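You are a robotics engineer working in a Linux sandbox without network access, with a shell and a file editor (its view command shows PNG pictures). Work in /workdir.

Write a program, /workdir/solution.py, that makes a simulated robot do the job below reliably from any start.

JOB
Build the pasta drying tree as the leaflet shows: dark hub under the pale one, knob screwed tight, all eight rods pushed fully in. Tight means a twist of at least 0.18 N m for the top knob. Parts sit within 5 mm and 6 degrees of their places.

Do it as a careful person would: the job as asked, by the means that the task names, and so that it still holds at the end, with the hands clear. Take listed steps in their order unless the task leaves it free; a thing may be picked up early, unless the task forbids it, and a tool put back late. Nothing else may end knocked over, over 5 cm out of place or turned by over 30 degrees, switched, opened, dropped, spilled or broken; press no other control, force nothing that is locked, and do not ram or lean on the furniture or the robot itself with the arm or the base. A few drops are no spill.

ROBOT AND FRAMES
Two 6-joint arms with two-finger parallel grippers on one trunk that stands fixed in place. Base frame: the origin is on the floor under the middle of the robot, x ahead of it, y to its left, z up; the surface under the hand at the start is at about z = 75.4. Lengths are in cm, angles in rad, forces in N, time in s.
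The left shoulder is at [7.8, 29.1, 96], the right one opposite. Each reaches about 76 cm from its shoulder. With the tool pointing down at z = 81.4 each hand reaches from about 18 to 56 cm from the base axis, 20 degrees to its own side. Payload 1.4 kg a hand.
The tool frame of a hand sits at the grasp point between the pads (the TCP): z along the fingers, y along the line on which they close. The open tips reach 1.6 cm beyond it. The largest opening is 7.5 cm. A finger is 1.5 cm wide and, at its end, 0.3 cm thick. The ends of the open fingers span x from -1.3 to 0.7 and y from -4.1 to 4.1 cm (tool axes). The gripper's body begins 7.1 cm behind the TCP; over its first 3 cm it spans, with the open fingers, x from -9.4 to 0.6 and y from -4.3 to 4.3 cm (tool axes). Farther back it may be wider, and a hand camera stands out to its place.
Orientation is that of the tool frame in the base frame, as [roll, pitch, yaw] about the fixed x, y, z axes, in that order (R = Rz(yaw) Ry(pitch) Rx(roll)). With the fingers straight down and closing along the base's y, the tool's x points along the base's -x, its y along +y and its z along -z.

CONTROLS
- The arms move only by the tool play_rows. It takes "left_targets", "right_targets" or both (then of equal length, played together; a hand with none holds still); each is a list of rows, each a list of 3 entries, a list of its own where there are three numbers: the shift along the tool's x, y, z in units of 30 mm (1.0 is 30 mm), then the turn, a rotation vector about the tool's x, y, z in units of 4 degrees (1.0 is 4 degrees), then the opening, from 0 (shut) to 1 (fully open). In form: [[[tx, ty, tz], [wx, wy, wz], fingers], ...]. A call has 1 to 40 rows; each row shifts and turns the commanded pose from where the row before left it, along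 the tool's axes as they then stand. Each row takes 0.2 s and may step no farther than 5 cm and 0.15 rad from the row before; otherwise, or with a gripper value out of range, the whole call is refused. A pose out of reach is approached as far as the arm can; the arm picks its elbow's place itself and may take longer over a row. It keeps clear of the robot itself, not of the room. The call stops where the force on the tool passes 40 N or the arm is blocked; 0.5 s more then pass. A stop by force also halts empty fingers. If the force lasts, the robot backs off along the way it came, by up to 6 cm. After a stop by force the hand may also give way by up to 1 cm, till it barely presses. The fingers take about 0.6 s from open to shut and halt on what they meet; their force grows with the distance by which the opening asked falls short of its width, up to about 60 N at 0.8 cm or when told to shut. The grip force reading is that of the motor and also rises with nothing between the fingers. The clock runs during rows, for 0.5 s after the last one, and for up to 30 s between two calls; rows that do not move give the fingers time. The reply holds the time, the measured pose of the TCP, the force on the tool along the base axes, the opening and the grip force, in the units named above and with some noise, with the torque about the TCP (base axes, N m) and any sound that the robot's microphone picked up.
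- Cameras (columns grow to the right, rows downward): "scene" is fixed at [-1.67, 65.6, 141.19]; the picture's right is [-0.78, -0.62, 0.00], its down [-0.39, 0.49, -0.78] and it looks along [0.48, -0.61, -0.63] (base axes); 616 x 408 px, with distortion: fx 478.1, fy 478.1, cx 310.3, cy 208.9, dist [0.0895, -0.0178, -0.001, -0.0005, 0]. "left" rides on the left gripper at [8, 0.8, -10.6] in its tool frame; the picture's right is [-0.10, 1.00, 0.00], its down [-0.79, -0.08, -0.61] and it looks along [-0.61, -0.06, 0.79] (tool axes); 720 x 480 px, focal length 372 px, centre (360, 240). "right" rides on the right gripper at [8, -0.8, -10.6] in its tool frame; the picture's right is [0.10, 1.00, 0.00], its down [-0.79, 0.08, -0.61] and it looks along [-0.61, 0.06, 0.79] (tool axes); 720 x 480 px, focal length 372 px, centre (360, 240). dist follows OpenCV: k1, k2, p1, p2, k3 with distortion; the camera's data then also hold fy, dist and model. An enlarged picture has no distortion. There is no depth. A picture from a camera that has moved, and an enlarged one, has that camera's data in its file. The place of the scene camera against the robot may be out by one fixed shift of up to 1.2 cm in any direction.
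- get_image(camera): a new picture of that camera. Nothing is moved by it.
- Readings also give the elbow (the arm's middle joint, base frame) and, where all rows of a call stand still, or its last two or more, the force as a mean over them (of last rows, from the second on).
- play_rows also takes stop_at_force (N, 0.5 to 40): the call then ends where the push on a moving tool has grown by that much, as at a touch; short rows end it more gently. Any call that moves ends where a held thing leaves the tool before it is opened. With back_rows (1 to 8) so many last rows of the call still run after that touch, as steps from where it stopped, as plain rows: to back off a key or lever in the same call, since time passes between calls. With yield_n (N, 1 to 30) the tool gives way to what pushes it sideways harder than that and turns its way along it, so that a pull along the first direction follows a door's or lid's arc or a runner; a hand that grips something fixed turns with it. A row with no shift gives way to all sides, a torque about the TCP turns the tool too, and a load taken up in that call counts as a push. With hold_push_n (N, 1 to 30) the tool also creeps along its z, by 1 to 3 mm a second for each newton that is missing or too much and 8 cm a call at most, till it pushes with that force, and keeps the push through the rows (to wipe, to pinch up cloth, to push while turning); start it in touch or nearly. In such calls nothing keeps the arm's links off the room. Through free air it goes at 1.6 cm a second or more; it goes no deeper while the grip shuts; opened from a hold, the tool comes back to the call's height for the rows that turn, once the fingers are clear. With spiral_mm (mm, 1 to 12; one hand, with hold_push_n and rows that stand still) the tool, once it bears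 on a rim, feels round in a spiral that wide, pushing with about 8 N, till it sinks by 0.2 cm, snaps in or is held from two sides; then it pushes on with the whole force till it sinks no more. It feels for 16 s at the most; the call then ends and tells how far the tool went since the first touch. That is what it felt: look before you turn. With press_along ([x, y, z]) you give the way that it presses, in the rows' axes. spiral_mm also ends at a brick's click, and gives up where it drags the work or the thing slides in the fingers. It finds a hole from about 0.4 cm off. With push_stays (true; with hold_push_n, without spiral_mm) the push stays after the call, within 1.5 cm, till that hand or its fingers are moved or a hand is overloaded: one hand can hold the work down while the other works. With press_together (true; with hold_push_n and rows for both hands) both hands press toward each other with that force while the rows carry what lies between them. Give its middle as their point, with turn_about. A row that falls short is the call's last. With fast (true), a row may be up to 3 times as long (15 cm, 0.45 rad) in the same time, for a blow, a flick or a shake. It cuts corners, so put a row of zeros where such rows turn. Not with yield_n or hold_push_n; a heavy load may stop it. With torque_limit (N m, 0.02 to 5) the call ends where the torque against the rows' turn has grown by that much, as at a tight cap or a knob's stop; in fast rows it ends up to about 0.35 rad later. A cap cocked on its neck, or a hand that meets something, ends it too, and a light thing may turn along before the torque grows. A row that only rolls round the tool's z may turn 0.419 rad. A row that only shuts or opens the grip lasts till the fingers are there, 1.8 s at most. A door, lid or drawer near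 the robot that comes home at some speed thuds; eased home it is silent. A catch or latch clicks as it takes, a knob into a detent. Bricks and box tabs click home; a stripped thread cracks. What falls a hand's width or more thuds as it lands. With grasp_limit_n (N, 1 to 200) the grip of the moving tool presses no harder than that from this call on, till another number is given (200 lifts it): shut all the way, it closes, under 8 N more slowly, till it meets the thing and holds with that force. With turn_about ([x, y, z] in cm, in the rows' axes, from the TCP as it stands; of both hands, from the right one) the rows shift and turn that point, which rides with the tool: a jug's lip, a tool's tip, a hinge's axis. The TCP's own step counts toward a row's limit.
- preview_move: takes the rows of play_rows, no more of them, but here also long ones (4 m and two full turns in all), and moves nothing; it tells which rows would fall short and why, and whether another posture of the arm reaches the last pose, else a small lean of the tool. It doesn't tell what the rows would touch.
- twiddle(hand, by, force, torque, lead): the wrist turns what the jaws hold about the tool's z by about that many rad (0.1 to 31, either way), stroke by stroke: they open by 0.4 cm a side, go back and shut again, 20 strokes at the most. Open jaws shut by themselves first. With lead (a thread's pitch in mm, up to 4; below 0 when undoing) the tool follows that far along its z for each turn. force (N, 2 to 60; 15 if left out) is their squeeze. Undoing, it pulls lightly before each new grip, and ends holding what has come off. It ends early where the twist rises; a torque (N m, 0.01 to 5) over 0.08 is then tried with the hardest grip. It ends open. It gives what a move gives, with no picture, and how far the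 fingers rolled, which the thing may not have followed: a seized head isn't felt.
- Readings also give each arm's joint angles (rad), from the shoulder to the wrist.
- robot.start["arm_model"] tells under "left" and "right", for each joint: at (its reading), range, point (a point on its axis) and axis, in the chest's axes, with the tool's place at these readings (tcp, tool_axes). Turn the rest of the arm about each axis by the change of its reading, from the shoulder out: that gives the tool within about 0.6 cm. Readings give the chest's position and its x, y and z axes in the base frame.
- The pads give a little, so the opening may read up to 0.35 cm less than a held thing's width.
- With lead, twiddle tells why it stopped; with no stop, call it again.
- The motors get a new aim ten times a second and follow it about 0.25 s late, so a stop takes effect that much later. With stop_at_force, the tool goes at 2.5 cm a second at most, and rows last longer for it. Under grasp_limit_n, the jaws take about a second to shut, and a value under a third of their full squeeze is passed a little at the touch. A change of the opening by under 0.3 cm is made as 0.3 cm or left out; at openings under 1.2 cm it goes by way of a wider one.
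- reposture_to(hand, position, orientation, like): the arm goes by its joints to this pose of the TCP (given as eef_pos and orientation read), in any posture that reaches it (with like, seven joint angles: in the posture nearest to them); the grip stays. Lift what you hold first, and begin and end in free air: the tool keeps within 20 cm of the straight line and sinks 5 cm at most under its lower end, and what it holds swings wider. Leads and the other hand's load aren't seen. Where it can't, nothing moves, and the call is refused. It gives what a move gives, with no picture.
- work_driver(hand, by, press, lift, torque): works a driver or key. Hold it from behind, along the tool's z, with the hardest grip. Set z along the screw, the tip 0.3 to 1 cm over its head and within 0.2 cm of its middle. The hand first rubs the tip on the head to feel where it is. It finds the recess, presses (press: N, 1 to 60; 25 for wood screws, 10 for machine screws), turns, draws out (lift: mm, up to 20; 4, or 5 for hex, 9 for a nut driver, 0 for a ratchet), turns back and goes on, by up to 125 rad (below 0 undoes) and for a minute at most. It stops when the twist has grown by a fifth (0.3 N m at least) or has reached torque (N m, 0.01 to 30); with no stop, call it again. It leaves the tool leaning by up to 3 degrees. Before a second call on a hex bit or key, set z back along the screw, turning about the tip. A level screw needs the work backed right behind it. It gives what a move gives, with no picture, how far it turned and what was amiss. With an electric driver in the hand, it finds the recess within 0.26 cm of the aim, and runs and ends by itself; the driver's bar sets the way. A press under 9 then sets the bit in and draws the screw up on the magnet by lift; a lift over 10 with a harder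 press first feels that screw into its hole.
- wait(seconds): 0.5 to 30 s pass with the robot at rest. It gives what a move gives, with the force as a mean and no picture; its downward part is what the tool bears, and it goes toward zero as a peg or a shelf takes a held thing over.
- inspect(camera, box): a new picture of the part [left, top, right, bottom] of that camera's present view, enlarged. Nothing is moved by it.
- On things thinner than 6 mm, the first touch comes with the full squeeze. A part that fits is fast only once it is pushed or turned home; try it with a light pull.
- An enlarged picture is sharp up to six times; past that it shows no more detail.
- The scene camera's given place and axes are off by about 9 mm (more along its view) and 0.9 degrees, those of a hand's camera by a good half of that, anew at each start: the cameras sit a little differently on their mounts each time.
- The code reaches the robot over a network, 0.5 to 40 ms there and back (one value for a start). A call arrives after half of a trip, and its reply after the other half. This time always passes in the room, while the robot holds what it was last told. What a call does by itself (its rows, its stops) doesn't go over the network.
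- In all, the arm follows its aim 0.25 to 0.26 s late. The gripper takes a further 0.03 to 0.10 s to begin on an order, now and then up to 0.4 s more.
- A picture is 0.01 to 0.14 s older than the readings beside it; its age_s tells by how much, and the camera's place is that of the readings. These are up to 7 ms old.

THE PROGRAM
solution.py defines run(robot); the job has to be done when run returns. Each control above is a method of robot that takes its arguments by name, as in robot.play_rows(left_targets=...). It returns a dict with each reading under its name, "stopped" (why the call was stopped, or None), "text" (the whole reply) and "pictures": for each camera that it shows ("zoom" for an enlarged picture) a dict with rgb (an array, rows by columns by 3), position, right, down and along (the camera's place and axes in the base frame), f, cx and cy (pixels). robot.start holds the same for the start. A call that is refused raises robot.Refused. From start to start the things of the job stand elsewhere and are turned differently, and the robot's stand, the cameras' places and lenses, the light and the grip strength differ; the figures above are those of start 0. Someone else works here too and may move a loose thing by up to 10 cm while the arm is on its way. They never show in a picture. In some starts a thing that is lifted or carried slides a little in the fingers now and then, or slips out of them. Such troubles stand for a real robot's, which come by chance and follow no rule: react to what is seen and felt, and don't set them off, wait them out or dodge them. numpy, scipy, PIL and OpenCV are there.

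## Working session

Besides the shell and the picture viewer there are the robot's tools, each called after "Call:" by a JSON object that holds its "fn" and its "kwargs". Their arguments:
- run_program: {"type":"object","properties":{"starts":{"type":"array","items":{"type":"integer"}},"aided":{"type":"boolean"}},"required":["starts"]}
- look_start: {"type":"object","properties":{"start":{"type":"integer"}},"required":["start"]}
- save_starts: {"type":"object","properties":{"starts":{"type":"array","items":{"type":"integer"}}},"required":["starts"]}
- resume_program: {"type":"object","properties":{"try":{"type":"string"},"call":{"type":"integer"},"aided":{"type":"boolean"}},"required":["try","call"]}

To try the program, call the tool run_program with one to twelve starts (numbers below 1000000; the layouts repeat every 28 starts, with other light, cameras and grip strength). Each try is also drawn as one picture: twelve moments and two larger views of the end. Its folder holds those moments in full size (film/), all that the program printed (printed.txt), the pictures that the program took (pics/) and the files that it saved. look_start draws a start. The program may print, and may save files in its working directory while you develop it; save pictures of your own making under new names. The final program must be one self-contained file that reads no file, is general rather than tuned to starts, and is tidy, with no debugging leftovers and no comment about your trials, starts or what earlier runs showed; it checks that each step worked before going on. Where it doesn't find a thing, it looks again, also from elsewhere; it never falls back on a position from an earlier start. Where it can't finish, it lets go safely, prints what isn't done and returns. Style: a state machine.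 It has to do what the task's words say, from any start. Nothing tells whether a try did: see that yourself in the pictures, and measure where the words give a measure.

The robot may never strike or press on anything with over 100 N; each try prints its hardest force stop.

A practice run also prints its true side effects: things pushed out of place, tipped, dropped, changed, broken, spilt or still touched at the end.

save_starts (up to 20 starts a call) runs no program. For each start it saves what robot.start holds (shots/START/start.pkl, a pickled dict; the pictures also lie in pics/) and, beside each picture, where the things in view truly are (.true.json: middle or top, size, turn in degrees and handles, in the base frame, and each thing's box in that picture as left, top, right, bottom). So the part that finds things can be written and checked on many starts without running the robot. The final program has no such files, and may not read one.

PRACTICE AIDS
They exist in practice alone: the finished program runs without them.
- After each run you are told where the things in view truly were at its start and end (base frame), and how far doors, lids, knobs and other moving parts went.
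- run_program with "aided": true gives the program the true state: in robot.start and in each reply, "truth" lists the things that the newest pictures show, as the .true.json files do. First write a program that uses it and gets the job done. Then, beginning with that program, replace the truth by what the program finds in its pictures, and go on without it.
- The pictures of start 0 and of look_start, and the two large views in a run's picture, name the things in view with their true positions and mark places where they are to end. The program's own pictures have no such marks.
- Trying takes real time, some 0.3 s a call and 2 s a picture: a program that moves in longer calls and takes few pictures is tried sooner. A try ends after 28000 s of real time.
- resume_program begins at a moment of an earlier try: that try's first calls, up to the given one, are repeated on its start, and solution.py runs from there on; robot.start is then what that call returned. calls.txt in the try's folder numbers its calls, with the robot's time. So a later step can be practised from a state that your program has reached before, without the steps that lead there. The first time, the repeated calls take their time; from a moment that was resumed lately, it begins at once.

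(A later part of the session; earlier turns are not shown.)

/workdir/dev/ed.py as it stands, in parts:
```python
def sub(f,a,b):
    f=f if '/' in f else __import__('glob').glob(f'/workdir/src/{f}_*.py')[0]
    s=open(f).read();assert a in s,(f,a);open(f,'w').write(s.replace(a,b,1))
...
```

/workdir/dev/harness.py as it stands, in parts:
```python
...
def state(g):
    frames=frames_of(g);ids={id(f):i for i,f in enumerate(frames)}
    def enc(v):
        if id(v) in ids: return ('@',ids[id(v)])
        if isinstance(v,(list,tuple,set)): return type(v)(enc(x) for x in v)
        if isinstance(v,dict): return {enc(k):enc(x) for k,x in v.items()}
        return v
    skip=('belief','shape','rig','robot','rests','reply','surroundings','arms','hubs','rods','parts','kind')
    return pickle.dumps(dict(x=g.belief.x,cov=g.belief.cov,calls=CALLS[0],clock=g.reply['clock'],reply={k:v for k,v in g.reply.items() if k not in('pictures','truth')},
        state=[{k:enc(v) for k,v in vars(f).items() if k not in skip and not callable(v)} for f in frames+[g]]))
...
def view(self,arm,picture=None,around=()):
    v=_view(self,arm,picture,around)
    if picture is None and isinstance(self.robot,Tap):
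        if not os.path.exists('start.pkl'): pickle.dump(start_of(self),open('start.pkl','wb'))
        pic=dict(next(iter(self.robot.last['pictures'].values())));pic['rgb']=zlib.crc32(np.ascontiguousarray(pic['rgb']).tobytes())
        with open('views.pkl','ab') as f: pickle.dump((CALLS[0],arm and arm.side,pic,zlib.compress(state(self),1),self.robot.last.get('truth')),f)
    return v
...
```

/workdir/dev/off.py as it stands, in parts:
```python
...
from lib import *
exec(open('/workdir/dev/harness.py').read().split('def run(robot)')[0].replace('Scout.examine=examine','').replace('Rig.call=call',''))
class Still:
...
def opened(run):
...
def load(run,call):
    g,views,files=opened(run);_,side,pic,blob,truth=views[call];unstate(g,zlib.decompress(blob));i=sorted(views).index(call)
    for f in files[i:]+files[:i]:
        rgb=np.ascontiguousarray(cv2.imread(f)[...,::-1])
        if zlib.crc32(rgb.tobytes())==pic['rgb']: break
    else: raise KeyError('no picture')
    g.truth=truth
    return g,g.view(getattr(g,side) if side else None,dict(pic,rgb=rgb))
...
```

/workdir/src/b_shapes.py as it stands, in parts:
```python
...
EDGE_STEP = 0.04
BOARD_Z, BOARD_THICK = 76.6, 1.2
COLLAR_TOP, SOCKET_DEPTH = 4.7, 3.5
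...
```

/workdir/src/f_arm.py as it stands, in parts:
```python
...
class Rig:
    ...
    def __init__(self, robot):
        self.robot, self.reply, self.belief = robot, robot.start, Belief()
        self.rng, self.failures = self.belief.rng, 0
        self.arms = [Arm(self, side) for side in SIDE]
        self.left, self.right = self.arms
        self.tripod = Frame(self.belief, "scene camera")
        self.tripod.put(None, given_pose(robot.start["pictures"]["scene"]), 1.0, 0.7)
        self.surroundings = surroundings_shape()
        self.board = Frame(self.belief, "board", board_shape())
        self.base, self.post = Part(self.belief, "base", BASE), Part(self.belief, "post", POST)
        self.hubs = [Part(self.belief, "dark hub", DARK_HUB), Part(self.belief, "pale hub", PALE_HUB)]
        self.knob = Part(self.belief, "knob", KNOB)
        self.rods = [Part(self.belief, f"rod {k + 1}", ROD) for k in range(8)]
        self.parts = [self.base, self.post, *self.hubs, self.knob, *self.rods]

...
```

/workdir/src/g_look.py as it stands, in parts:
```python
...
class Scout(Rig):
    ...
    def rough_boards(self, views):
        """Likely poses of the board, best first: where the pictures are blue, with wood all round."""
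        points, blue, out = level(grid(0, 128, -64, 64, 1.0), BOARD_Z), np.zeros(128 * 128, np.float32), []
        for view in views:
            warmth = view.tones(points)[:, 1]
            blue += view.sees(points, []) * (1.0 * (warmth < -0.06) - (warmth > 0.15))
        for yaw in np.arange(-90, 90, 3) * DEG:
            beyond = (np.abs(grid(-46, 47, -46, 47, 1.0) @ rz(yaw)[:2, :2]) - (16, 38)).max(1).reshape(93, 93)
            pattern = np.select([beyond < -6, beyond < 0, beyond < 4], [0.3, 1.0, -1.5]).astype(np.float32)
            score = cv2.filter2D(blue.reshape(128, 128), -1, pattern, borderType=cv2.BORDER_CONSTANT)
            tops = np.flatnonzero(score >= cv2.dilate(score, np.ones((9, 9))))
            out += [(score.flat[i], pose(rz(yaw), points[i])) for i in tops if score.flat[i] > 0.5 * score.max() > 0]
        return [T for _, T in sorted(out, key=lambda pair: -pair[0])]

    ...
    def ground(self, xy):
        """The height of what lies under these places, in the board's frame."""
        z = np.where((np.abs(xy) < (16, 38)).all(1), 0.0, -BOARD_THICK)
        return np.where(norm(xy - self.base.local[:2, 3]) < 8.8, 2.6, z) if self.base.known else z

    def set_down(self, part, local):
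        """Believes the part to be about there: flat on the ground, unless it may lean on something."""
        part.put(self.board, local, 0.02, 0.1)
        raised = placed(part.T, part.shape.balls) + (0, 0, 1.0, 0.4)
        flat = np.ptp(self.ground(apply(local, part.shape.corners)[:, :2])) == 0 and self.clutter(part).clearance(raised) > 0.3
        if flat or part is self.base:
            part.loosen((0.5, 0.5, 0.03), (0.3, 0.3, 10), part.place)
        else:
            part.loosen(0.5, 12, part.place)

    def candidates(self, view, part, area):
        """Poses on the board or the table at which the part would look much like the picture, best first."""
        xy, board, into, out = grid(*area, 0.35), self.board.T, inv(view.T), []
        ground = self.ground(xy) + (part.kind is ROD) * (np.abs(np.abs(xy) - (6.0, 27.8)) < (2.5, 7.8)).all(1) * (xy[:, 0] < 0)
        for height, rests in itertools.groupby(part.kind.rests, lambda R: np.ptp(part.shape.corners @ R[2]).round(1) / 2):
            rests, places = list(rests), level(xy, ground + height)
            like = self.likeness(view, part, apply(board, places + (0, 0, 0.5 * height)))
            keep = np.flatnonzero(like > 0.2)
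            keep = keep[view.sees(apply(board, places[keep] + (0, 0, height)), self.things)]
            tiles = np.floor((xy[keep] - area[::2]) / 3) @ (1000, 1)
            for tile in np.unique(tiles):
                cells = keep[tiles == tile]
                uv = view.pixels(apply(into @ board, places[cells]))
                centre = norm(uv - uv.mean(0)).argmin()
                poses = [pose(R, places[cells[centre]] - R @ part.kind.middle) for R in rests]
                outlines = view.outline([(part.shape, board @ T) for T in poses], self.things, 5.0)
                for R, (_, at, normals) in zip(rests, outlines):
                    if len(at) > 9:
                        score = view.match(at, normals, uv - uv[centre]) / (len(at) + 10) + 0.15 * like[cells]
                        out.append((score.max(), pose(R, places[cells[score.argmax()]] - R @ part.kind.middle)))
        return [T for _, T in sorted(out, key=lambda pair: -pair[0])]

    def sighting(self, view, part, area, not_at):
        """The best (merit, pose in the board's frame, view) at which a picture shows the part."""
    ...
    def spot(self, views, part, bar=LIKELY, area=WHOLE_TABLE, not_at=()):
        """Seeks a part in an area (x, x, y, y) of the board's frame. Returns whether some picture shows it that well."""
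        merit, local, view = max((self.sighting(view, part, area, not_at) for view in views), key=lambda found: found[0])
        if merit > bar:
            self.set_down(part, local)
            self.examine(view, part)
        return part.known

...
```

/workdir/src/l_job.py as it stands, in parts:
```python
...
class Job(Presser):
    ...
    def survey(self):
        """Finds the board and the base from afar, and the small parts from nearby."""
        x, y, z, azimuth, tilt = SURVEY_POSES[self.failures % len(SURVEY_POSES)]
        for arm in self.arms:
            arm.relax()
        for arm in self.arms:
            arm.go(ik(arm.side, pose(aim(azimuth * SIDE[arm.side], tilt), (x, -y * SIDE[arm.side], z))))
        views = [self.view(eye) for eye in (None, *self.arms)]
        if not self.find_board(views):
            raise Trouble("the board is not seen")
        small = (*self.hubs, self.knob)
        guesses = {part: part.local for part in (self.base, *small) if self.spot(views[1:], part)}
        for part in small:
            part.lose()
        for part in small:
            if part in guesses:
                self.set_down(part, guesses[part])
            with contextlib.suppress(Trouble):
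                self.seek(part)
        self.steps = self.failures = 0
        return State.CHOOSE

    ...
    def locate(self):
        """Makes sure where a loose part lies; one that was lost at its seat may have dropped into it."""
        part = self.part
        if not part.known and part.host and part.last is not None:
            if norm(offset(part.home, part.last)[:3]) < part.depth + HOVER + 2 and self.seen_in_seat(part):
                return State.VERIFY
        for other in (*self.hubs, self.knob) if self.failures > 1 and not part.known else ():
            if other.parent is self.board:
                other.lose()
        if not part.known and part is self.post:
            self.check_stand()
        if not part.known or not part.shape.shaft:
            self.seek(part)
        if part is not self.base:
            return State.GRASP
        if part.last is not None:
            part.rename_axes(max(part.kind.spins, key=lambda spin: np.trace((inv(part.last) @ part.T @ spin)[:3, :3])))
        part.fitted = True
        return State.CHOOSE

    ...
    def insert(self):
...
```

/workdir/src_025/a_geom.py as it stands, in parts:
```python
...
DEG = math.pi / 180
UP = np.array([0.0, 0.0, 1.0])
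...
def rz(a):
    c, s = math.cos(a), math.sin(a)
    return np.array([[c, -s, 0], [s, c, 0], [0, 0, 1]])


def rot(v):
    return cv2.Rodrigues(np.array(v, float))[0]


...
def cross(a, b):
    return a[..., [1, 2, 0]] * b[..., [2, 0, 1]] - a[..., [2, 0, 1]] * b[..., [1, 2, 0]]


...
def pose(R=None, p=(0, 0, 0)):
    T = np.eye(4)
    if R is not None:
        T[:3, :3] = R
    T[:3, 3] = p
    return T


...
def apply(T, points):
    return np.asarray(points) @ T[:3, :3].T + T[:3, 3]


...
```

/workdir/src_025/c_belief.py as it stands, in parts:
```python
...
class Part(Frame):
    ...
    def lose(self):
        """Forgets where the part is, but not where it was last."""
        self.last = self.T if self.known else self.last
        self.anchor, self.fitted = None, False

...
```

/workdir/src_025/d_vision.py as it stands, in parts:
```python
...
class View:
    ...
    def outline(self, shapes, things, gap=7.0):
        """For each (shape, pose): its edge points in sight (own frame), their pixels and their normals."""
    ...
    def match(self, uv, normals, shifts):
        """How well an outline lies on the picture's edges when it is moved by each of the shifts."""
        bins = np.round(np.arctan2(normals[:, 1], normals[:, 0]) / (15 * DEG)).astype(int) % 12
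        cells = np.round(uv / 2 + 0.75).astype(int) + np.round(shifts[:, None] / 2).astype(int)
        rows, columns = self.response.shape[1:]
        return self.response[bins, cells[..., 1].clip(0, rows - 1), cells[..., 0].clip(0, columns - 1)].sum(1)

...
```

```bash
cd /workdir && cat src/i_fit.py src/h_grip.py
```

```text
# ---------------------------------------------------------------- fitting one part to another

TOLERATED_DOUBTS = (0.1, 0.13, 0.2)


def patch(T, half, heights):
    """Points round the z axis of T."""
    return apply(T, np.vstack([level(square(half), z) for z in heights]))


class Fitter(Handler):
    """Lines a held part up with its seat, pushes it home and checks how it sits."""

    def tool_for(self, part, height):
        """The tool's pose that has the held part so far out of its seat."""
        return part.home @ shift(z=height) @ inv(part.local)

    def mouth(self, part):
        return part.home @ shift(*part.kind.tip) @ shift(z=part.depth)

    def dip(self, part):
        """How steeply a camera best looks down on the part's seat, in degrees."""
        return {POST: 35, ROD: 60}.get(part.kind, 0)

    def sway(self, degrees=0.5):
        """Allows for the play of the post in its socket and for a nudge of the base."""
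        self.base.loosen((0.1, 0.1, 0), (0, 0, 0.5))
        if self.post.fitted:
            self.post.loosen(0.01, (degrees, degrees, 0.7))

    def spring_back(self):
        """Believes the post upright again, as it is when nothing touches the tree."""
        if self.post.fitted:
            self.post.put(self.base, self.post.seat, (0.03, 0.03, 0.1), (0.3, 0.3, 1.5))
        self.sway()

    def approach(self, arm, part, tolerated):
        """Moves the part's tip to just before the mouth of its seat. Returns whether the cameras agree on that."""
        for _ in range(4):
            goal = self.tool_for(part, part.depth + 0.6)
            arm.settle(goal, apply(part.local, part.kind.tip))
            own, around = self.look(arm, part, part.host, around=[]), patch(self.mouth(part), 2.5, (-4, 5))
            seen = self.look(self.other(arm), part, part.host, around=around)
            if norm(part.doubt()) > TOLERATED_DOUBTS[0] or part not in seen:
                seen += self.look(None, part, part.host, around=around)
            if part not in seen + own * (tolerated == TOLERATED_DOUBTS[-1]) or part.host not in seen + own:
                break
            if norm(offset(goal, self.tool_for(part, part.depth + 0.6))[:3]) < 0.25:
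                return norm(part.doubt()) < tolerated
        return False

    def align(self, arm, part):
        """Lines the part up before its seat; the other hand's camera watches, from another side if doubt remains."""
        helper, seated, tried = self.other(arm), self.tool_for(part, 0.0), []
        busy = arm.postures([seated, self.tool_for(part, part.depth / 2), seated @ shift(z=-STANDOFF)])
        across, found = self.mouth(part)[:3, 3] - (arm.T @ arm.mount)[:3, 3], False
        for tolerated in TOLERATED_DOUBTS:
            with contextlib.suppress(Trouble):
                points = patch(self.mouth(part), 1.5, (-1, 2))
                helper.go(self.vantage(helper, points, 18, self.dip(part), but=tried, busy=busy, across=unit(across)))
                tried.append(helper.T[:3, 3])
            part.loosen((0.08, 0.02, 0.08), (0.2, 0.2 if part.shape.shaft else 3.0, 0.2), np.zeros(3))
            for eye in (helper, None):
                found |= part.host in self.look(eye, part.host, part, around=patch(self.mouth(part), 3, (-7, 7)))
                ready = found and (part.doubt_of_height() < 0.35 or tolerated == TOLERATED_DOUBTS[-1])
                if ready:
                    break
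            if ready and self.approach(arm, part, tolerated):
                return
            across = part.doubt() if ready else part.T[:3, 2]
        raise Trouble(f"the {part.name} could not be lined up")

    def feed(self, arm, part, newtons, step, bottom, until=-0.2):
        """Feeds the part along its seat's axis with up to that much force; caught above the bottom, it feels round."""
        force, probes, aside, home = 0.0, 0, np.zeros(3), part.home
        for _ in range(40):
            height, probe = part.height, 0.3 * (force > 1.5) * (part.height > bottom) * rz(2.4 * probes)[:, 0]
            aside = 0.6 * (aside - (1, 1, 0) * (apply(inv(home), part.tip) - part.kind.tip)).clip(-0.7, 0.7)
            q, = arm.postures([moved(self.tool_for(part, max(height - step, -0.3)), home[:3, :3] @ (aside + probe))])
            arm.play(arm.shaken(arm.command(q) + arm.strain(q, -force * home[:3, 2], part.tip), WIGGLE))
            stuck, probes = height - part.height < step / 3, probes + probe.any()
            if part.height < until or stuck and force >= newtons and (not probe.any() or probes > 6):
                break
            force = min(newtons, force + 1.5) if stuck else max(0.0, force - 1.5)
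        arm.play([arm.command(arm.q)])

    def back_out(self, arm, part):
        """Draws a held part that is at its seat out of it."""
        x, y, z = offset(part.home, part.T)[:3]
        if math.hypot(x, y) < 2.0 and -1.0 < z < part.depth + HOVER - 0.5:
            arm.slide(moved(arm.T, (part.depth + HOVER - z) * part.home[:3, 2]), 0.6)

    def seen_in_seat(self, part):
        """Looks whether the part is in its seat, and how far out of it it stands."""
        height, tried, seen = np.clip(part.height, 0, part.depth) if part.known else 0.5, [], False
        ends = part.shape.corners[:, 2]
        self.spring_back()
        for play in (1.0, 2.0, 2.0):
            if not seen:
                part.put(part.host, part.seat @ shift(z=height), (0.03, 0.03, 0.5), 0.5 * part.kind.turns)
                part.loosen(0, play * (part.kind is ROD), apply(part.seat, part.kind.tip))
            eye, points = None, patch(part.T, 1.8, (ends.min() - 1.0, ends.max() + 0.5))
            with contextlib.suppress(Trouble):
                eye = self.watch(points, max(19.0, 1.25 * np.ptp(ends)), self.dip(part), but=tried, across=part.T[:3, 2])
                tried.append(eye.T[:3, 3])
            seen |= part in self.look(eye, part.host, part, around=np.vstack([points, patch(self.mouth(part), 4, (-6, 1))]))
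            if seen and part.doubt_of_height() < 0.2:
                break
        if not seen:
            part.lose()
        return seen


# ---------------------------------------------------------------- choosing grips, taking and releasing

STANDOFF, JAW_ROOM, HOVER = 4.5, 1.9, 3.0
NOTHING = (np.inf, None)


def cheaper(*choices):
    return min(choices, key=lambda choice: choice[0])


def cheapest(options, whole_cost):
    """The best (cost, result) of some (least cost, option) pairs; a whole cost is worked out only where it matters."""
    best = NOTHING
    for least, option in sorted(options, key=lambda pair: pair[0]):
        if least >= best[0]:
            break
        best = cheaper(best, whole_cost(least, option))
    return best


def cramp(q):
    return 0.08 / (leeway(q) + 0.02) if leeway(q) > 0.02 else np.inf


def jaw_gap(part):
    return min(OPENING, part.kind.width + JAW_ROOM)


def ease(arm, room, poses, gap):
    """What it costs the hand to be at these poses: infinite where it does not get there or touches something."""
    cost = 0.0
    for T in poses:
        q = arm.posture(T, 0.025 if arm.held else 0.04)
        if q is None:
            return np.inf
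        balls = arm.balls(q, gap)
        balls[:, 3] += np.minimum(0.05 * norm(balls[:, :3] - T[:3, 3]), 0.8) / (1 + arm.rig.failures + 0.5 * bool(arm.held))
        clear = min(room.clearance(balls), own_room(arm.side, q))
        if clear < 0.05:
            return np.inf
        cost = max(cost, cramp(q) + 0.1 / (min(clear, 1.0) + 0.1))
    return cost


class Station:
    """A pose at which a part is taken or left, the way out of it, and what each grip costs there."""

    def __init__(self, rig, part, T, lift):
        self.rig, self.part, self.T, self.lift = rig, part, T, lift
        self.room, self.options, self.choices = rig.room([part]), {}, {}

    def toll(self, arm, tool, q):
        """What this sort of station adds to the cost of a tool pose."""
        return 0.0

    def cost(self, arm, tool):
        cost = ease(arm, self.room, [tool, moved(tool, self.lift), tool @ shift(z=-STANDOFF)], jaw_gap(self.part))
        return cost + self.toll(arm, tool, arm.posture(tool)) if cost < np.inf else cost

    def spins(self, arm, grip):
        """(least cost, spin) for the part's symmetries under which the arm reaches the grip."""
        key = arm, grip.tobytes()
        if key not in self.options:
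            self.options[key] = []
            for spin, tool in zip(self.part.kind.spins, self.T @ self.part.kind.spins @ grip):
                q = arm.posture(tool, 0.025) if tool[2, 2] < 0.5 else None
                if q is not None:
                    self.options[key].append((cramp(q) + self.toll(arm, tool, q), spin))
        return self.options[key]

    def least(self, arm, grip):
        return min((cost for cost, _ in self.spins(arm, grip)), default=np.inf)

    def best(self, arm, grip):
        key = arm, grip.tobytes()
        if key not in self.choices:
            self.choices[key] = cheapest(self.spins(arm, grip), lambda _, spin: (self.cost(arm, self.T @ spin @ grip), spin))
        return self.choices[key]


class Resting(Station):
    """A station at which the part lies loose, or is let go just over that; the jaws should close level there."""

    def __init__(self, rig, part, local, drop=0.0, lift=2.0):
        super().__init__(rig, part, moved(rig.board.T @ local, drop * UP), lift * UP)
        self.local = local

    def toll(self, arm, tool, q):
        return 5 * tool[2, 1] ** 2 if abs(tool[2, 1]) < 0.55 else np.inf


def link(holds, *stations):
    """The best (cost, (arm, grip)) of some (cost, arm, grip) holds that serves at all these stations."""
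    def total(cost, arm, grip, price):
        for station in stations:
            cost += price(station, arm, grip) if cost < np.inf else 0.0
        return cost

    options = [(total(*hold, Station.least), hold) for hold in holds]
    return cheapest(options, lambda _, hold: (total(*hold, lambda s, a, g: s.best(a, g)[0]), hold[1:]))


class Handler(Scout):
    """Takes parts and lets them go."""

    def holds(self, part):
        return [(cost + self.whim(), arm, grip) for arm in self.arms for cost, grip in part.kind.grips]

    def source(self, part):
        return Resting(self, part, inv(self.board.T) @ part.T, lift=6.0 if part is self.post else 2.0)

    def stopovers(self, part, drop=0.0):
        """Free places at which the part could lie, in no order: on the board, or for a rod on the racks."""
        room = self.clutter(part)
        for local in self.rng.permutation(RACK_PLACES) if part.kind is ROD else ():
            if room.clearance(placed(self.board.T @ local, part.shape.balls) + (0, 0, 1.5, 1.3)) > 0:
                yield Resting(self, part, local, drop)
        for _ in range(600):
            R = part.kind.rests[self.rng.integers(len(part.kind.rests))]
            xy = (self.rng.uniform(-15, 5), self.rng.uniform(-36, 36))
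            local = pose(R, (*xy, np.ptp(part.shape.corners @ R[2]) / 2) - R @ part.kind.middle)
            under = self.ground((apply(local, part.shape.corners)[:, None, :2] + square(0.5)).reshape(-1, 2))
            wide = level(level(placed(local, part.shape.balls)[:, :2], 2.6), 2.5)
            if not under.any() and room.clearance(placed(self.board.T, wide)) > 0:
                yield Resting(self, part, local, drop)

    def detour(self, part, holds, target, *sources):
        """The best (arm, grip) hold and stopover for getting a part to its target with a change of grip."""
        best = NOTHING
        first = [hold for hold in holds if all(s.best(*hold[1:])[0] < np.inf for s in sources)]
        second = [hold for hold in self.holds(part) if target.best(*hold[1:])[0] < np.inf]
        for count, stopover in enumerate(self.stopovers(part, 0.0 if sources else 0.2 * min(1 + self.failures, 4))):
            if best[0] < 1.5 + count / 10:
                break
            cost, hold = link(first, stopover, *sources)
            if cost < best[0]:
                best = cheaper(best, (cost + min(link(second, stopover, target)[0], 15.0), (hold, stopover)))
        if best is NOTHING:
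            raise Trouble(f"no grip gets the {part.name} to its place")
        return best[1]

    def bring(self, arm, T):
        """Moves a hand to a pose, with the other arm out of the way."""
        q, = arm.postures([T])
        self.make_way(arm, arm.bulk(q))
        arm.go(q)

    def grip_holds(self, arm, part):
        return abs(arm.gap - part.kind.width + 0.1) < 0.35

    def stand_before(self, arm, part, grip):
        arm.open_to(jaw_gap(part))
        self.bring(arm, part.T @ grip @ shift(z=-STANDOFF))

    def clasp(self, arm, part, grip, newtons=200):
        arm.settle(part.T @ grip, within=0.3)
        arm.shut(newtons)
        if not self.grip_holds(arm, part):
            raise Trouble(f"the fingers missed the {part.name}")

    def take(self, arm, part, grip):
        """Grips the part where the hand's camera shows it."""
        self.stand_before(arm, part, grip)
        if not part.begun:
            part.loosen((0.3, 0.3, 0.03), (0.3, 0.3, 2), part.place)
        if not self.look(arm, part, around=[]):
            part.lose()
            raise Trouble(f"the {part.name} is not where it was")
        self.clasp(arm, part, grip)
        part.hand_over(arm, 0.15, 1.5)
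        arm.held = part

    def check_grip(self, arm, *others):
        """Finds the held part anew, as it may have slid or turned between the fingers."""
        part = arm.held
        for wider in (1, 2.5):
            part.loosen((0.9 * wider, 0.03, 0.9 * wider), (0.5, 5.0 * wider, 0.5), np.zeros(3))
            if self.grip_holds(arm, part) and part in self.look(arm, part, *others, around=[]):
                return
        raise Trouble(f"the {part.name} is not seen in the hand")

    def let_go(self, arm, gap):
        """Opens the hand without a jerk."""
        arm.play([arm.command(arm.q)])
        arm.open_to(gap)

    def draw_back(self, arm):
        """Draws the hand back along its fingers, as far as the arm allows."""
        postures = (arm.posture(T) for T in between(arm.T, arm.T @ shift(z=-STANDOFF), 1.2))
        arm.play(arm.led([arm.q, *itertools.takewhile(lambda q: q is not None, postures)]))

    def release(self, arm, parent, cm, degrees):
        part, arm.held = arm.held, None
        part.hand_over(parent, cm, degrees)
        self.let_go(arm, jaw_gap(part))
        self.draw_back(arm)

    def lay_down(self, arm, stopover):
        part = arm.held
        part.rename_axes(inv(stopover.best(arm, inv(part.local))[1]))
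        self.bring(arm, moved(stopover.T, stopover.lift) @ inv(part.local))
        with contextlib.suppress(Trouble):
            self.check_grip(arm)
        arm.settle(moved(stopover.T, 0.4 * UP) @ inv(part.local), within=0.3)
        arm.slide(moved(stopover.T, -0.25 * UP) @ inv(part.local), 0.3)
        self.release(arm, self.board, 0.3, 3)
        self.set_down(part, stopover.local)
```

```bash
cd /workdir && cp -r src src_026 && cat dev/ed.py && cat > /tmp/e1.py <<'E'
import sys;sys.path.insert(0,'/workdir/dev')
from ed import *
sub('g','''            tiles = np.floor((xy[keep] - area[::2]) / 3) @ (1000, 1)
''','''            tiles = np.round((xy[keep] - xy.mean(0)) / 3) @ (1000, 1)
''')
sub('g','''                poses = [pose(R, places[cells[centre]] - R @ part.kind.middle) for R in rests]
                outlines = view.outline([(part.shape, board @ T) for T in poses], self.things, 5.0)
                for R, (_, at, normals) in zip(rests, outlines):
''','''                turns = [lean @ R for lean in self.leans(part, xy[cells[centre]]) for R in rests]
                poses = [pose(R, places[cells[centre]] - R @ part.kind.middle) for R in turns]
                outlines = view.outline([(part.shape, board @ T) for T in poses], self.things, 5.0)
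                for R, (_, at, normals) in zip(turns, outlines):
''')
sub('g','''    def set_down(self, part, local):''','''    def leans(self, part, xy):
        """How a part may lean at this place: not at all or, if it is small and at the board's edge, outward."""
        beyond = np.abs(xy) - BOARD_HALF
        outward = np.sign(xy) * (beyond == beyond.max()) * (np.abs(beyond) < 3.0) * (part in self.small)
        return [np.eye(3)] + [rot(27 * DEG * cross(UP, np.r_[outward, 0]))] * int(outward.any())

    def set_down(self, part, local):''')
sub('g','''(np.abs(xy) < (16, 38)).all(1)''','''(np.abs(xy) < BOARD_HALF).all(1)''')
sub('g','''@ rz(yaw)[:2, :2]) - (16, 38))''','''@ rz(yaw)[:2, :2]) - BOARD_HALF)''')
sub('b','''BOARD_Z, BOARD_THICK = 76.6, 1.2''','''BOARD_Z, BOARD_THICK, BOARD_HALF = 76.6, 1.2, (16.0, 38.0)''')
sub('f','''        self.parts = [self.base, self.post, *self.hubs, self.knob, *self.rods]''','''        self.small = [*self.hubs, self.knob]
        self.parts = [self.base, self.post, *self.small, *self.rods]''')
sub('l','''        small = (*self.hubs, self.knob)
        guesses = {part: part.local for part in (self.base, *small) if self.spot(views[1:], part)}
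        for part in small:
            part.lose()
        for part in small:
''','''        guesses = {part: part.local for part in (self.base, *self.small) if self.spot(views[1:], part)}
        for part in self.small:
            part.lose()
        for part in self.small:
''')
sub('l','''for other in (*self.hubs, self.knob) if''','''for other in self.small if''')
E
python3 /tmp/e1.py; sed -i "s/skip=('belief',/skip=('small','belief',/" dev/harness.py; cat dev/lib.py; sed -n 36,60p src/a_geom.py
cat > dev/t36.py <<'E'
# replay all confirms of some runs
from off import *
import sys,re,time
for run in sorted(r.split('/')[-1] for a in sys.argv[1:] for r in glob.glob(f'/workdir/runs/{a}*')):
    g,views,files=opened(run);n=0;todo=[]
    for l in open(f'/workdir/runs/{run}/printed.txt'):
        m=re.match(r'  #(\d+)',l)
        if m: n=int(m[1])
        m=re.match(r'> spot (.*) (True|False)',l)
        if m:
            for c in (n,n+1):
                if c in views and c-1 in views and views[c][1] and views[c][1]==views[c-1][1] and views[c][2]['f']>380 and views[c-1][2]['f']<380 and (c,m[1]) not in [t[:2] for t in todo]: todo.append((c,m[1],m[2]))
    for c,name,res in todo[:14]:
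        g,v=load(run,c);p=[p for p in g.parts if p.name==name][0]
        if not p.known: continue
        x,y,_=p.place;t0=time.time()
        merit,local,_=g.sighting(v,p,(x-3,x+3,y-3,y+3),())
        tr=[t for t in g.truth if name in t['name']];b=[t for t in g.truth if 'board' in t['name']]
        s=''
        if local is not None and tr and b:
            t=tr[0];e=apply(local,p.kind.middle)-(np.array(t['centre'])-(*b[0]['centre'][:2],76.6))
            s=f"err{e} tilt {math.degrees(math.acos(local[2,2].clip(-1,1))):.0f}/{t['tilt']} yaw {(math.atan2(local[1,0],local[0,0])/DEG-t['yaw']+45)%90-45:.1f}"
        if merit<0.8 or res=='False' or 'v' in os.environ: print(run[4:],c,name,res,f'{merit:.2f}',s,f'{time.time()-t0:.1f}s',flush=True)
    opened.cache_clear()
E
cd dev; v=1 python3 t36.py 026_start77 026_start108
```

```text
def sub(f,a,b):
    f=f if '/' in f else __import__('glob').glob(f'/workdir/src/{f}_*.py')[0]
    s=open(f).read();assert a in s,(f,a);open(f,'w').write(s.replace(a,b,1))
def between(f,a,b,new):
    """replaces from the start of a up to (not including) b"""
    f=f if '/' in f else __import__('glob').glob(f'/workdir/src/{f}_*.py')[0]
    s=open(f).read();i=s.index(a);j=s.index(b,i+1) if b else len(s);open(f,'w').write(s[:i]+new+s[j:])
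import pickle,json,sys,glob,time,os
os.environ.setdefault('OMP_NUM_THREADS','1');os.environ.setdefault('OPENBLAS_NUM_THREADS','1')
sys.path.insert(0,'/workdir/dev')
for _f in sorted(glob.glob('/workdir/src/[a-w]_*.py')): exec(compile(open(_f).read(),_f,'exec'),globals())
from mont import mont
np.set_printoptions(precision=2,suppress=True,linewidth=200)
def overlay(fit,scale=1):
    view=fit.view
    im=cv2.resize(view.rgb,None,fx=scale,fy=scale,interpolation=cv2.INTER_CUBIC).copy()
    for _,uv,n in fit.outlines(fit.things):
        if not len(uv): continue
        w,wt=view.peaks(uv,n,3); ok=(wt*(abs(w)<1.5)).max(1)>0.4
        for (u,v),o in zip(uv,ok): cv2.circle(im,(int(((u+.5)*scale-.5)*16),int(((v+.5)*scale-.5)*16)),20,(0,255,0) if o else (255,0,0),-1,cv2.LINE_AA,4)
    return im
def dg(d): return np.r_[d[:3],d[3:]/DEG]
def rot(v):
    return cv2.Rodrigues(np.array(v, float))[0]


def rotvec(R):
    return cv2.Rodrigues(np.array(R, float))[0][:, 0]


def skew(v):
    return np.array([[0, -v[2], v[1]], [v[2], 0, -v[0]], [-v[1], v[0], 0]])


def cross(a, b):
    return a[..., [1, 2, 0]] * b[..., [2, 0, 1]] - a[..., [2, 0, 1]] * b[..., [1, 2, 0]]


def norm(v):
    return np.sqrt(np.square(v).sum(-1))


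def unit(v):
    return np.asarray(v, float) / max(norm(v), 1e-9)


def pose(R=None, p=(0, 0, 0)):
start108 10 dark hub True 0.75 err[ 0.43  0.05 -0.03] tilt 1/0 yaw 0.2 1.0s
start108 13 pale hub True 0.80 err[ 0.25 -0.01 -0.02] tilt 0/0 yaw 0.1 1.0s
start108 16 knob False 0.79 err[ 0.78  0.02 -0.53] tilt 31/30 yaw -35.0 0.9s
start108 47 base False 0.87 err[ 0.4  -0.02  0.05] tilt 1/0 yaw -0.4 0.9s
start108 67 base False 0.28 err[ 29.9  -12.94  -1.15] tilt 0/0 yaw -39.5 0.9s
start108 86 base True 0.90 err[0.5  0.03 0.03] tilt 1/0 yaw 0.2 0.9s
start108 126 dark hub True 0.79 err[ 0.25 -0.04 -0.03] tilt 0/0 yaw 0.2 1.0s
start108 143 dark hub True 0.92 err[ 0.38 -0.02  0.01] tilt 0/0 yaw -0.1 1.1s
start108 185 pale hub True 0.88 err[0.64 0.1  0.01] tilt 0/0 yaw -0.1 1.0s
start108 198 pale hub True 0.82 err[ 0.29  0.09 -0.01] tilt 0/0 yaw 0.3 1.0s
start108 215 pale hub True 0.83 err[0.62 0.01 0.01] tilt 0/0 yaw -0.1 1.0s
start108 233 pale hub True 0.80 err[ 0.44 -0.01  0.  ] tilt 0/0 yaw -0.0 1.1s
start108 271 knob False 0.81 err[ 0.34  0.1  -0.51] tilt 31/30 yaw -43.2 0.9s
start108 307 knob False 0.80 err[ 0.28  0.   -0.47] tilt 31/30 yaw -38.6 0.9s
start77 10 dark hub True 0.43 err[-1.22 -0.01 -0.  ] tilt 0/0 yaw -0.5 1.0s
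start77 13 pale hub False 0.30 err[ 8.48 -8.81  0.97] tilt 89/0 yaw -4.0 1.0s
start77 19 pale hub True 0.78 err[-0.03  0.02  0.  ] tilt 0/0 yaw -0.1 1.0s
start77 22 knob True 0.81 err[ 0.16  0.08 -0.22] tilt 1/0 yaw -17.5 0.9s
start77 25 base False 0.89 err[0.01 0.03 0.05] tilt 0/0 yaw 0.1 1.0s
start77 62 base True 0.93 err[0.03 0.   0.04] tilt 0/0 yaw -0.1 1.0s
start77 156 dark hub False 0.42 err[ 1.38  0.05 -0.01] tilt 0/0 yaw 0.7 1.0s
start77 176 dark hub False 0.00  0.5s
start77 197 dark hub True 0.40 err[ 1.35  0.02 -0.01] tilt 0/0 yaw 0.7 1.0s
start77 236 pale hub True 0.79 err[ 0.01  0.04 -0.  ] tilt 0/0 yaw -0.0 1.0s
start77 270 knob True 0.78 err[ 0.03  0.04 -0.11] tilt 1/0 yaw -19.6 0.8s
```

```bash
cd /workdir/dev && python3 t35.py 026_start77 156 "dark hub"; sed -n 105,112p ../src/a_geom.py
```

```text
[{'name': 'dark hub', 'centre': [57.0, 36.0, 78.0], 'size': [5.6, 5.6, 2.8], 'yaw': -90.0, 'tilt': 0, 'foot_top_z': [76.6, 79.4]}]
believed [56.33 37.   77.97] 10.010218100332999 23.040045719252696
189 candidates
[ 8.76 22.84  1.4 ] [0. 0. 1.] -> [55.13 36.98 77.97] [-0.  0.  1.] merit 0.41 91/211 cost 0.8 like 0.53 clear -0.02
[10.16 23.19  2.8 ] [1. 0. 0.] -> [56.43 37.13 79.4 ] [ 1.    0.08 -0.01] merit 0.26 63/227 cost 3.0 like 0.62 clear 0.02
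[ 8.41 22.84  2.8 ] [-0.97  0.26  0.  ] -> [54.73 36.98 79.38] [-1.    0.02  0.  ] merit 0.33 95/269 cost 3.3 like 0.70 clear -0.01
[ 8.76 22.84  1.4 ] [0. 0. 1.] -> [55.13 36.98 77.97] [-0.  0.  1.] merit 0.40 92/218 cost 1.6 like 0.53 clear -0.02
[ 9.46 21.79  2.8 ] [0. 1. 0.] -> [55.41 35.72 79.38] [-0.03  1.    0.  ] merit 0.36 75/201 cost 1.0 like 0.70 clear -0.00
[ 9.81 22.84  2.8 ] [-0.97  0.26  0.  ] -> [56.49 37.11 79.39] [-1.   -0.04  0.  ] merit 0.26 66/227 cost 3.8 like 0.55 clear 0.01
[ 8.76 23.19  1.4 ] [0. 0. 1.] -> [55.41 37.02 77.99] [-0. -0.  1.] merit 0.27 63/219 cost 1.1 like 0.61 clear 0.00
[ 8.76 22.84  1.4 ] [0. 0. 1.] -> [55.13 36.98 77.97] [-0.  0.  1.] merit 0.40 91/218 cost 1.8 like 0.53 clear -0.02
[ 7.36 21.79  2.8 ] [0. 1. 0.] -> [54.24 35.68 79.38] [-0.02  1.   -0.  ] merit 0.37 78/198 cost 1.8 like 0.59 clear -0.01
[11.56 22.84  1.4 ] [0. 0. 1.] -> [57.7  37.03 77.97] [-0.  0.  1.] merit 0.42 88/199 cost 2.8 like 0.50 clear -0.02
[11.56 22.84  1.4 ] [0. 0. 1.] -> [57.7  37.04 77.97] [-0.  0.  1.] merit 0.41 84/195 cost 1.5 like 0.50 clear -0.02
[ 7.36 23.19  2.8 ] [0.97 0.26 0.  ] -> [53.6  37.12 79.39] [ 0.99  0.12 -0.  ] merit 0.24 57/225 cost 1.0 like 0.69 clear 0.00
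[10.16 25.29  2.8 ] [1. 0. 0.] -> [56.37 39.18 79.4 ] [ 1.   -0.05 -0.  ] merit 0.24 67/267 cost 1.2 like 0.42 clear 0.01
[11.56 23.19  2.8 ] [1. 0. 0.] -> [57.83 37.11 79.38] [ 1.    0.06 -0.  ] merit 0.21 48/216 cost 0.3 like 0.77 clear -0.00
[ 7.71 24.24  2.8 ] [-0.26  0.97  0.  ] -> [54.17 37.79 79.38] [-0.04  1.   -0.  ] merit 0.27 76/263 cost 2.9 like 0.61 clear -0.01
[11.56 23.19  1.4 ] [0. 0. 1.] -> [57.7  37.04 77.97] [-0.  0.  1.] merit 0.42 94/208 cost 2.3 like 0.50 clear -0.02
[11.56 22.84  2.8 ] [-0.97  0.26  0.  ] -> [57.87 37.02 79.38] [-1.    0.02  0.  ] merit 0.23 62/251 cost 1.8 like 0.76 clear -0.00
[ 9.81 24.59  2.8 ] [-0.26  0.97  0.  ] -> [55.95 38.38 79.38] [-0.18  0.98 -0.  ] merit 0.24 52/204 cost 0.7 like 0.64 clear -0.00
[ 8.76 24.94  1.4 ] [0. 0. 1.] -> [55.16 38.92 77.99] [0. 0. 1.] merit 0.22 50/221 cost 0.2 like 0.42 clear -0.00
[ 7.71 24.59  2.8 ] [-0.5   0.87  0.  ] -> [54.21 38.45 79.38] [-0.58  0.82  0.  ] merit 0.23 65/266 cost 0.5 like 0.64 clear -0.00
    return np.concatenate([np.ones(3) * cm, np.ones(3) * degrees * DEG])


def grid(x0, x1, y0, y1, step):
    return np.stack(np.meshgrid(np.arange(x0, x1, step), np.arange(y0, y1, step), indexing="ij"), -1).reshape(-1, 2)


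def between(A, B, step=1.5, turn=4 * DEG):
```

View /tmp/a.jpg

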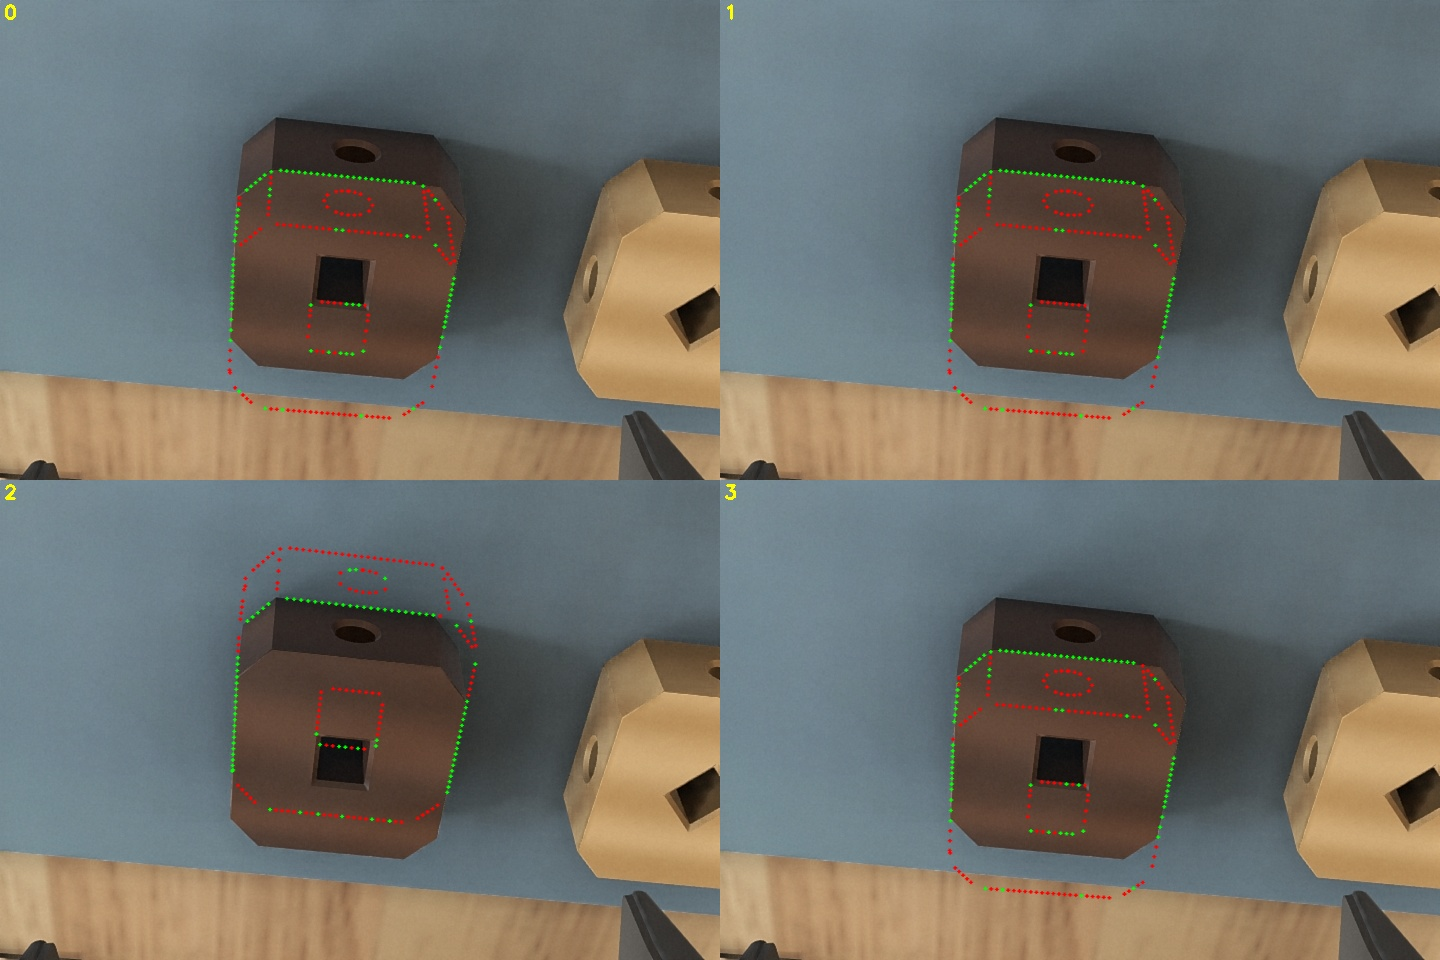

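```bash
cd /workdir && sed -n 1,16p src/a_geom.py && cat > /tmp/e1.py <<'E'
import sys;sys.path.insert(0,'/workdir/dev')
from ed import *
sub('g','''            keep = np.flatnonzero(like > 0.2)
''','''            if part in self.hubs:
                like = cv2.dilate(like.reshape(len(np.unique(xy[:, 0])), -1), np.ones((5, 5))).ravel()
            keep = np.flatnonzero(like > 0.2)
''')
E
python3 /tmp/e1.py; cd dev; time python3 t36.py 026 025
```

```text
import contextlib
import enum
import functools
import itertools
import math

import cv2
import numpy as np
from scipy.linalg import block_diag
from scipy.ndimage import gaussian_filter1d, maximum_filter1d, median_filter, minimum_filter1d
from scipy.sparse.csgraph import dijkstra
from scipy.spatial import ConvexHull
from scipy.spatial.transform import Rotation

# ---------------------------------------------------------------- geometry (cm, rad)

start58 129 knob True 0.72 err[-0.1  -0.02 -0.02] tilt 90/88 yaw -1.6 0.9s
start60 157 knob True 0.79 err[-0.04 -0.1  -0.02] tilt 90/90 yaw 0.6 0.6s
start64 121 knob True 0.77 err[-0.06  0.03 -0.11] tilt 0/0 yaw -5.5 0.8s
start67 58 dark hub False 0.47 err[-0.44 -0.99  1.26] tilt 90/0 yaw -3.1 1.0s
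start67 92 dark hub False 0.22 err[2.64 0.69 1.41] tilt 90/0 yaw -36.2 0.9s
start67 96 dark hub False 0.33 err[  8.35 -47.75  -1.16] tilt 9/0 yaw 0.1 0.9s
start67 108 dark hub False 0.29 err[  4.63 -47.3    1.64] tilt 91/0 yaw 30.8 1.0s
start67 136 dark hub False 0.43 err[-0.9  -0.8   1.37] tilt 88/0 yaw -30.6 1.2s
start67 171 dark hub False 0.32 err[  6.27 -46.88  -0.11] tilt 5/0 yaw -0.2 0.9s
start67 175 dark hub False 0.42 err[-1.01 -0.81  1.62] tilt 89/0 yaw -41.3 1.0s
start67 211 dark hub False 0.45 err[0.96 0.1  1.59] tilt 87/0 yaw 24.9 1.1s
start67 222 dark hub False 0.26 err[  6.68 -46.16  -0.86] tilt 21/0 yaw -4.8 0.9s
start67 241 dark hub False 0.38 err[-0.06 -1.54  1.93] tilt 81/0 yaw -36.6 1.1s
start67 253 dark hub False 0.46 err[-1.01 -0.73  1.48] tilt 88/0 yaw -11.8 1.1s
start67 260 dark hub False 0.42 err[-0.18 -0.66  1.1 ] tilt 90/0 yaw -4.4 1.0s
start67 292 dark hub False 0.42 err[-0.52 -0.69  1.16] tilt 89/0 yaw -30.4 1.1s
start82 129 knob False 0.13 err[-8.9  60.29 -0.7 ] tilt 180/30 yaw 23.0 0.9s
start82 146 knob False 0.36 err[36.5  26.96 -0.71] tilt 180/30 yaw 23.1 0.5s
start100 16 knob True 0.72 err[ 0.06 -0.22 -0.1 ] tilt 0/0 yaw -40.6 1.0s
start100 174 knob True 0.74 err[-0.09  0.01 -0.11] tilt 0/0 yaw -41.4 1.0s
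start100 193 knob True 0.74 err[ 0.08 -0.09 -0.09] tilt 0/0 yaw 34.4 1.0s
start100 210 knob False 0.00  0.8s
start108 10 dark hub True 0.75 err[ 0.43  0.04 -0.03] tilt 1/0 yaw 0.2 1.1s
start108 16 knob False 0.79 err[ 0.78  0.02 -0.53] tilt 31/30 yaw -35.0 0.9s
start108 47 base False 0.87 err[ 0.4  -0.02  0.05] tilt 1/0 yaw -0.4 0.9s
start108 67 base False 0.28 err[ 29.9  -12.94  -1.15] tilt 0/0 yaw -39.5 1.0s
start108 126 dark hub True 0.79 err[ 0.25 -0.04 -0.03] tilt 0/0 yaw 0.2 1.0s
start108 271 knob False 0.81 err[ 0.34  0.1  -0.51] tilt 31/30 yaw -43.2 1.0s
start108 307 knob False 0.80 err[ 0.28  0.   -0.47] tilt 31/30 yaw -38.6 0.9s
start111 169 knob True 0.73 err[-0.05 -0.03 -0.01] tilt 90/88 yaw -4.1 0.9s
start111 178 knob True 0.77 err[-0.01  0.   -0.01] tilt 90/88 yaw -4.0 0.9s
start111 187 knob True 0.73 err[-0.03  0.01 -0.01] tilt 90/88 yaw -4.1 0.8s
start57 10 dark hub False 0.83 err[ 0.2   0.08 -0.03] tilt 0/0 yaw 0.4 1.0s
start57 22 knob True 0.78 err[-0.02  0.   -0.09] tilt 0/0 yaw 18.1 0.5s
start57 159 knob True 0.80 err[-0.    0.01 -0.1 ] tilt 1/0 yaw 21.7 0.6s
start59 13 pale hub False 0.84 err[ 0.14 -0.04 -0.01] tilt 0/0 yaw 0.0 1.0s
start59 17 pale hub False 0.46 err[-0.07  6.73 -0.02] tilt 85/0 yaw -15.1 1.1s
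start59 24 pale hub False 0.89 err[ 0.48 -0.04  0.  ] tilt 0/0 yaw 0.1 1.0s
start62 53 dark hub False 0.92 err[ 0.03  0.01 -0.01] tilt 0/0 yaw 0.1 1.0s
start62 144 knob True 0.68 err[-0.02  0.03 -0.1 ] tilt 0/0 yaw 28.6 0.8s
start69 16 knob True 0.77 err[ 0.06 -0.45 -0.1 ] tilt 0/0 yaw -18.5 0.9s
start71 13 pale hub True 0.77 err[-0.02  0.02  0.  ] tilt 0/0 yaw -0.0 1.0s
start71 126 pale hub True 0.78 err[-0.03  0.04 -0.  ] tilt 0/0 yaw 0.0 1.0s
start76 10 dark hub True 0.70 err[ 0.2   0.05 -0.04] tilt 1/0 yaw 0.8 1.0s
start76 13 pale hub False 0.83 err[ 0.17  0.   -0.01] tilt 1/0 yaw 0.3 1.0s
start76 20 knob True 0.70 err[-0.04  0.02 -0.1 ] tilt 0/0 yaw 33.5 0.9s
start77 13 pale hub False 0.34 err[  8.34 -12.37  -1.07] tilt 43/0 yaw -9.4 1.1s
start77 19 pale hub True 0.78 err[-0.02  0.02  0.  ] tilt 0/0 yaw -0.1 1.2s
start77 25 base False 0.89 err[0.01 0.03 0.05] tilt 0/0 yaw 0.1 1.1s
start77 156 dark hub False 0.91 err[ 0.02  0.05 -0.01] tilt 0/0 yaw 0.1 1.1s
start77 176 dark hub False 0.00  0.6s
start77 236 pale hub True 0.80 err[ 0.02  0.04 -0.01] tilt 0/0 yaw -0.0 1.1s
start77 270 knob True 0.78 err[ 0.03  0.04 -0.11] tilt 1/0 yaw -19.6 1.0s
start78 10 dark hub True 0.77 err[ 0.21  0.12 -0.03] tilt 1/0 yaw 0.4 1.1s
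start78 13 pale hub True 0.79 err[ 0.11  0.04 -0.01] tilt 0/0 yaw 0.2 1.1s
start78 563 rod 6 True 0.00  0.6s
start95 40 knob True 0.80 err[ 0.01  0.09 -0.13] tilt 1/0 yaw -31.7 0.9s
start95 153 knob True 0.75 err[ 0.91  0.15 -0.89] tilt 141/0 yaw -29.8 0.9s
real	2m46.041s
user	2m39.497s
sys	0m1.008s
```

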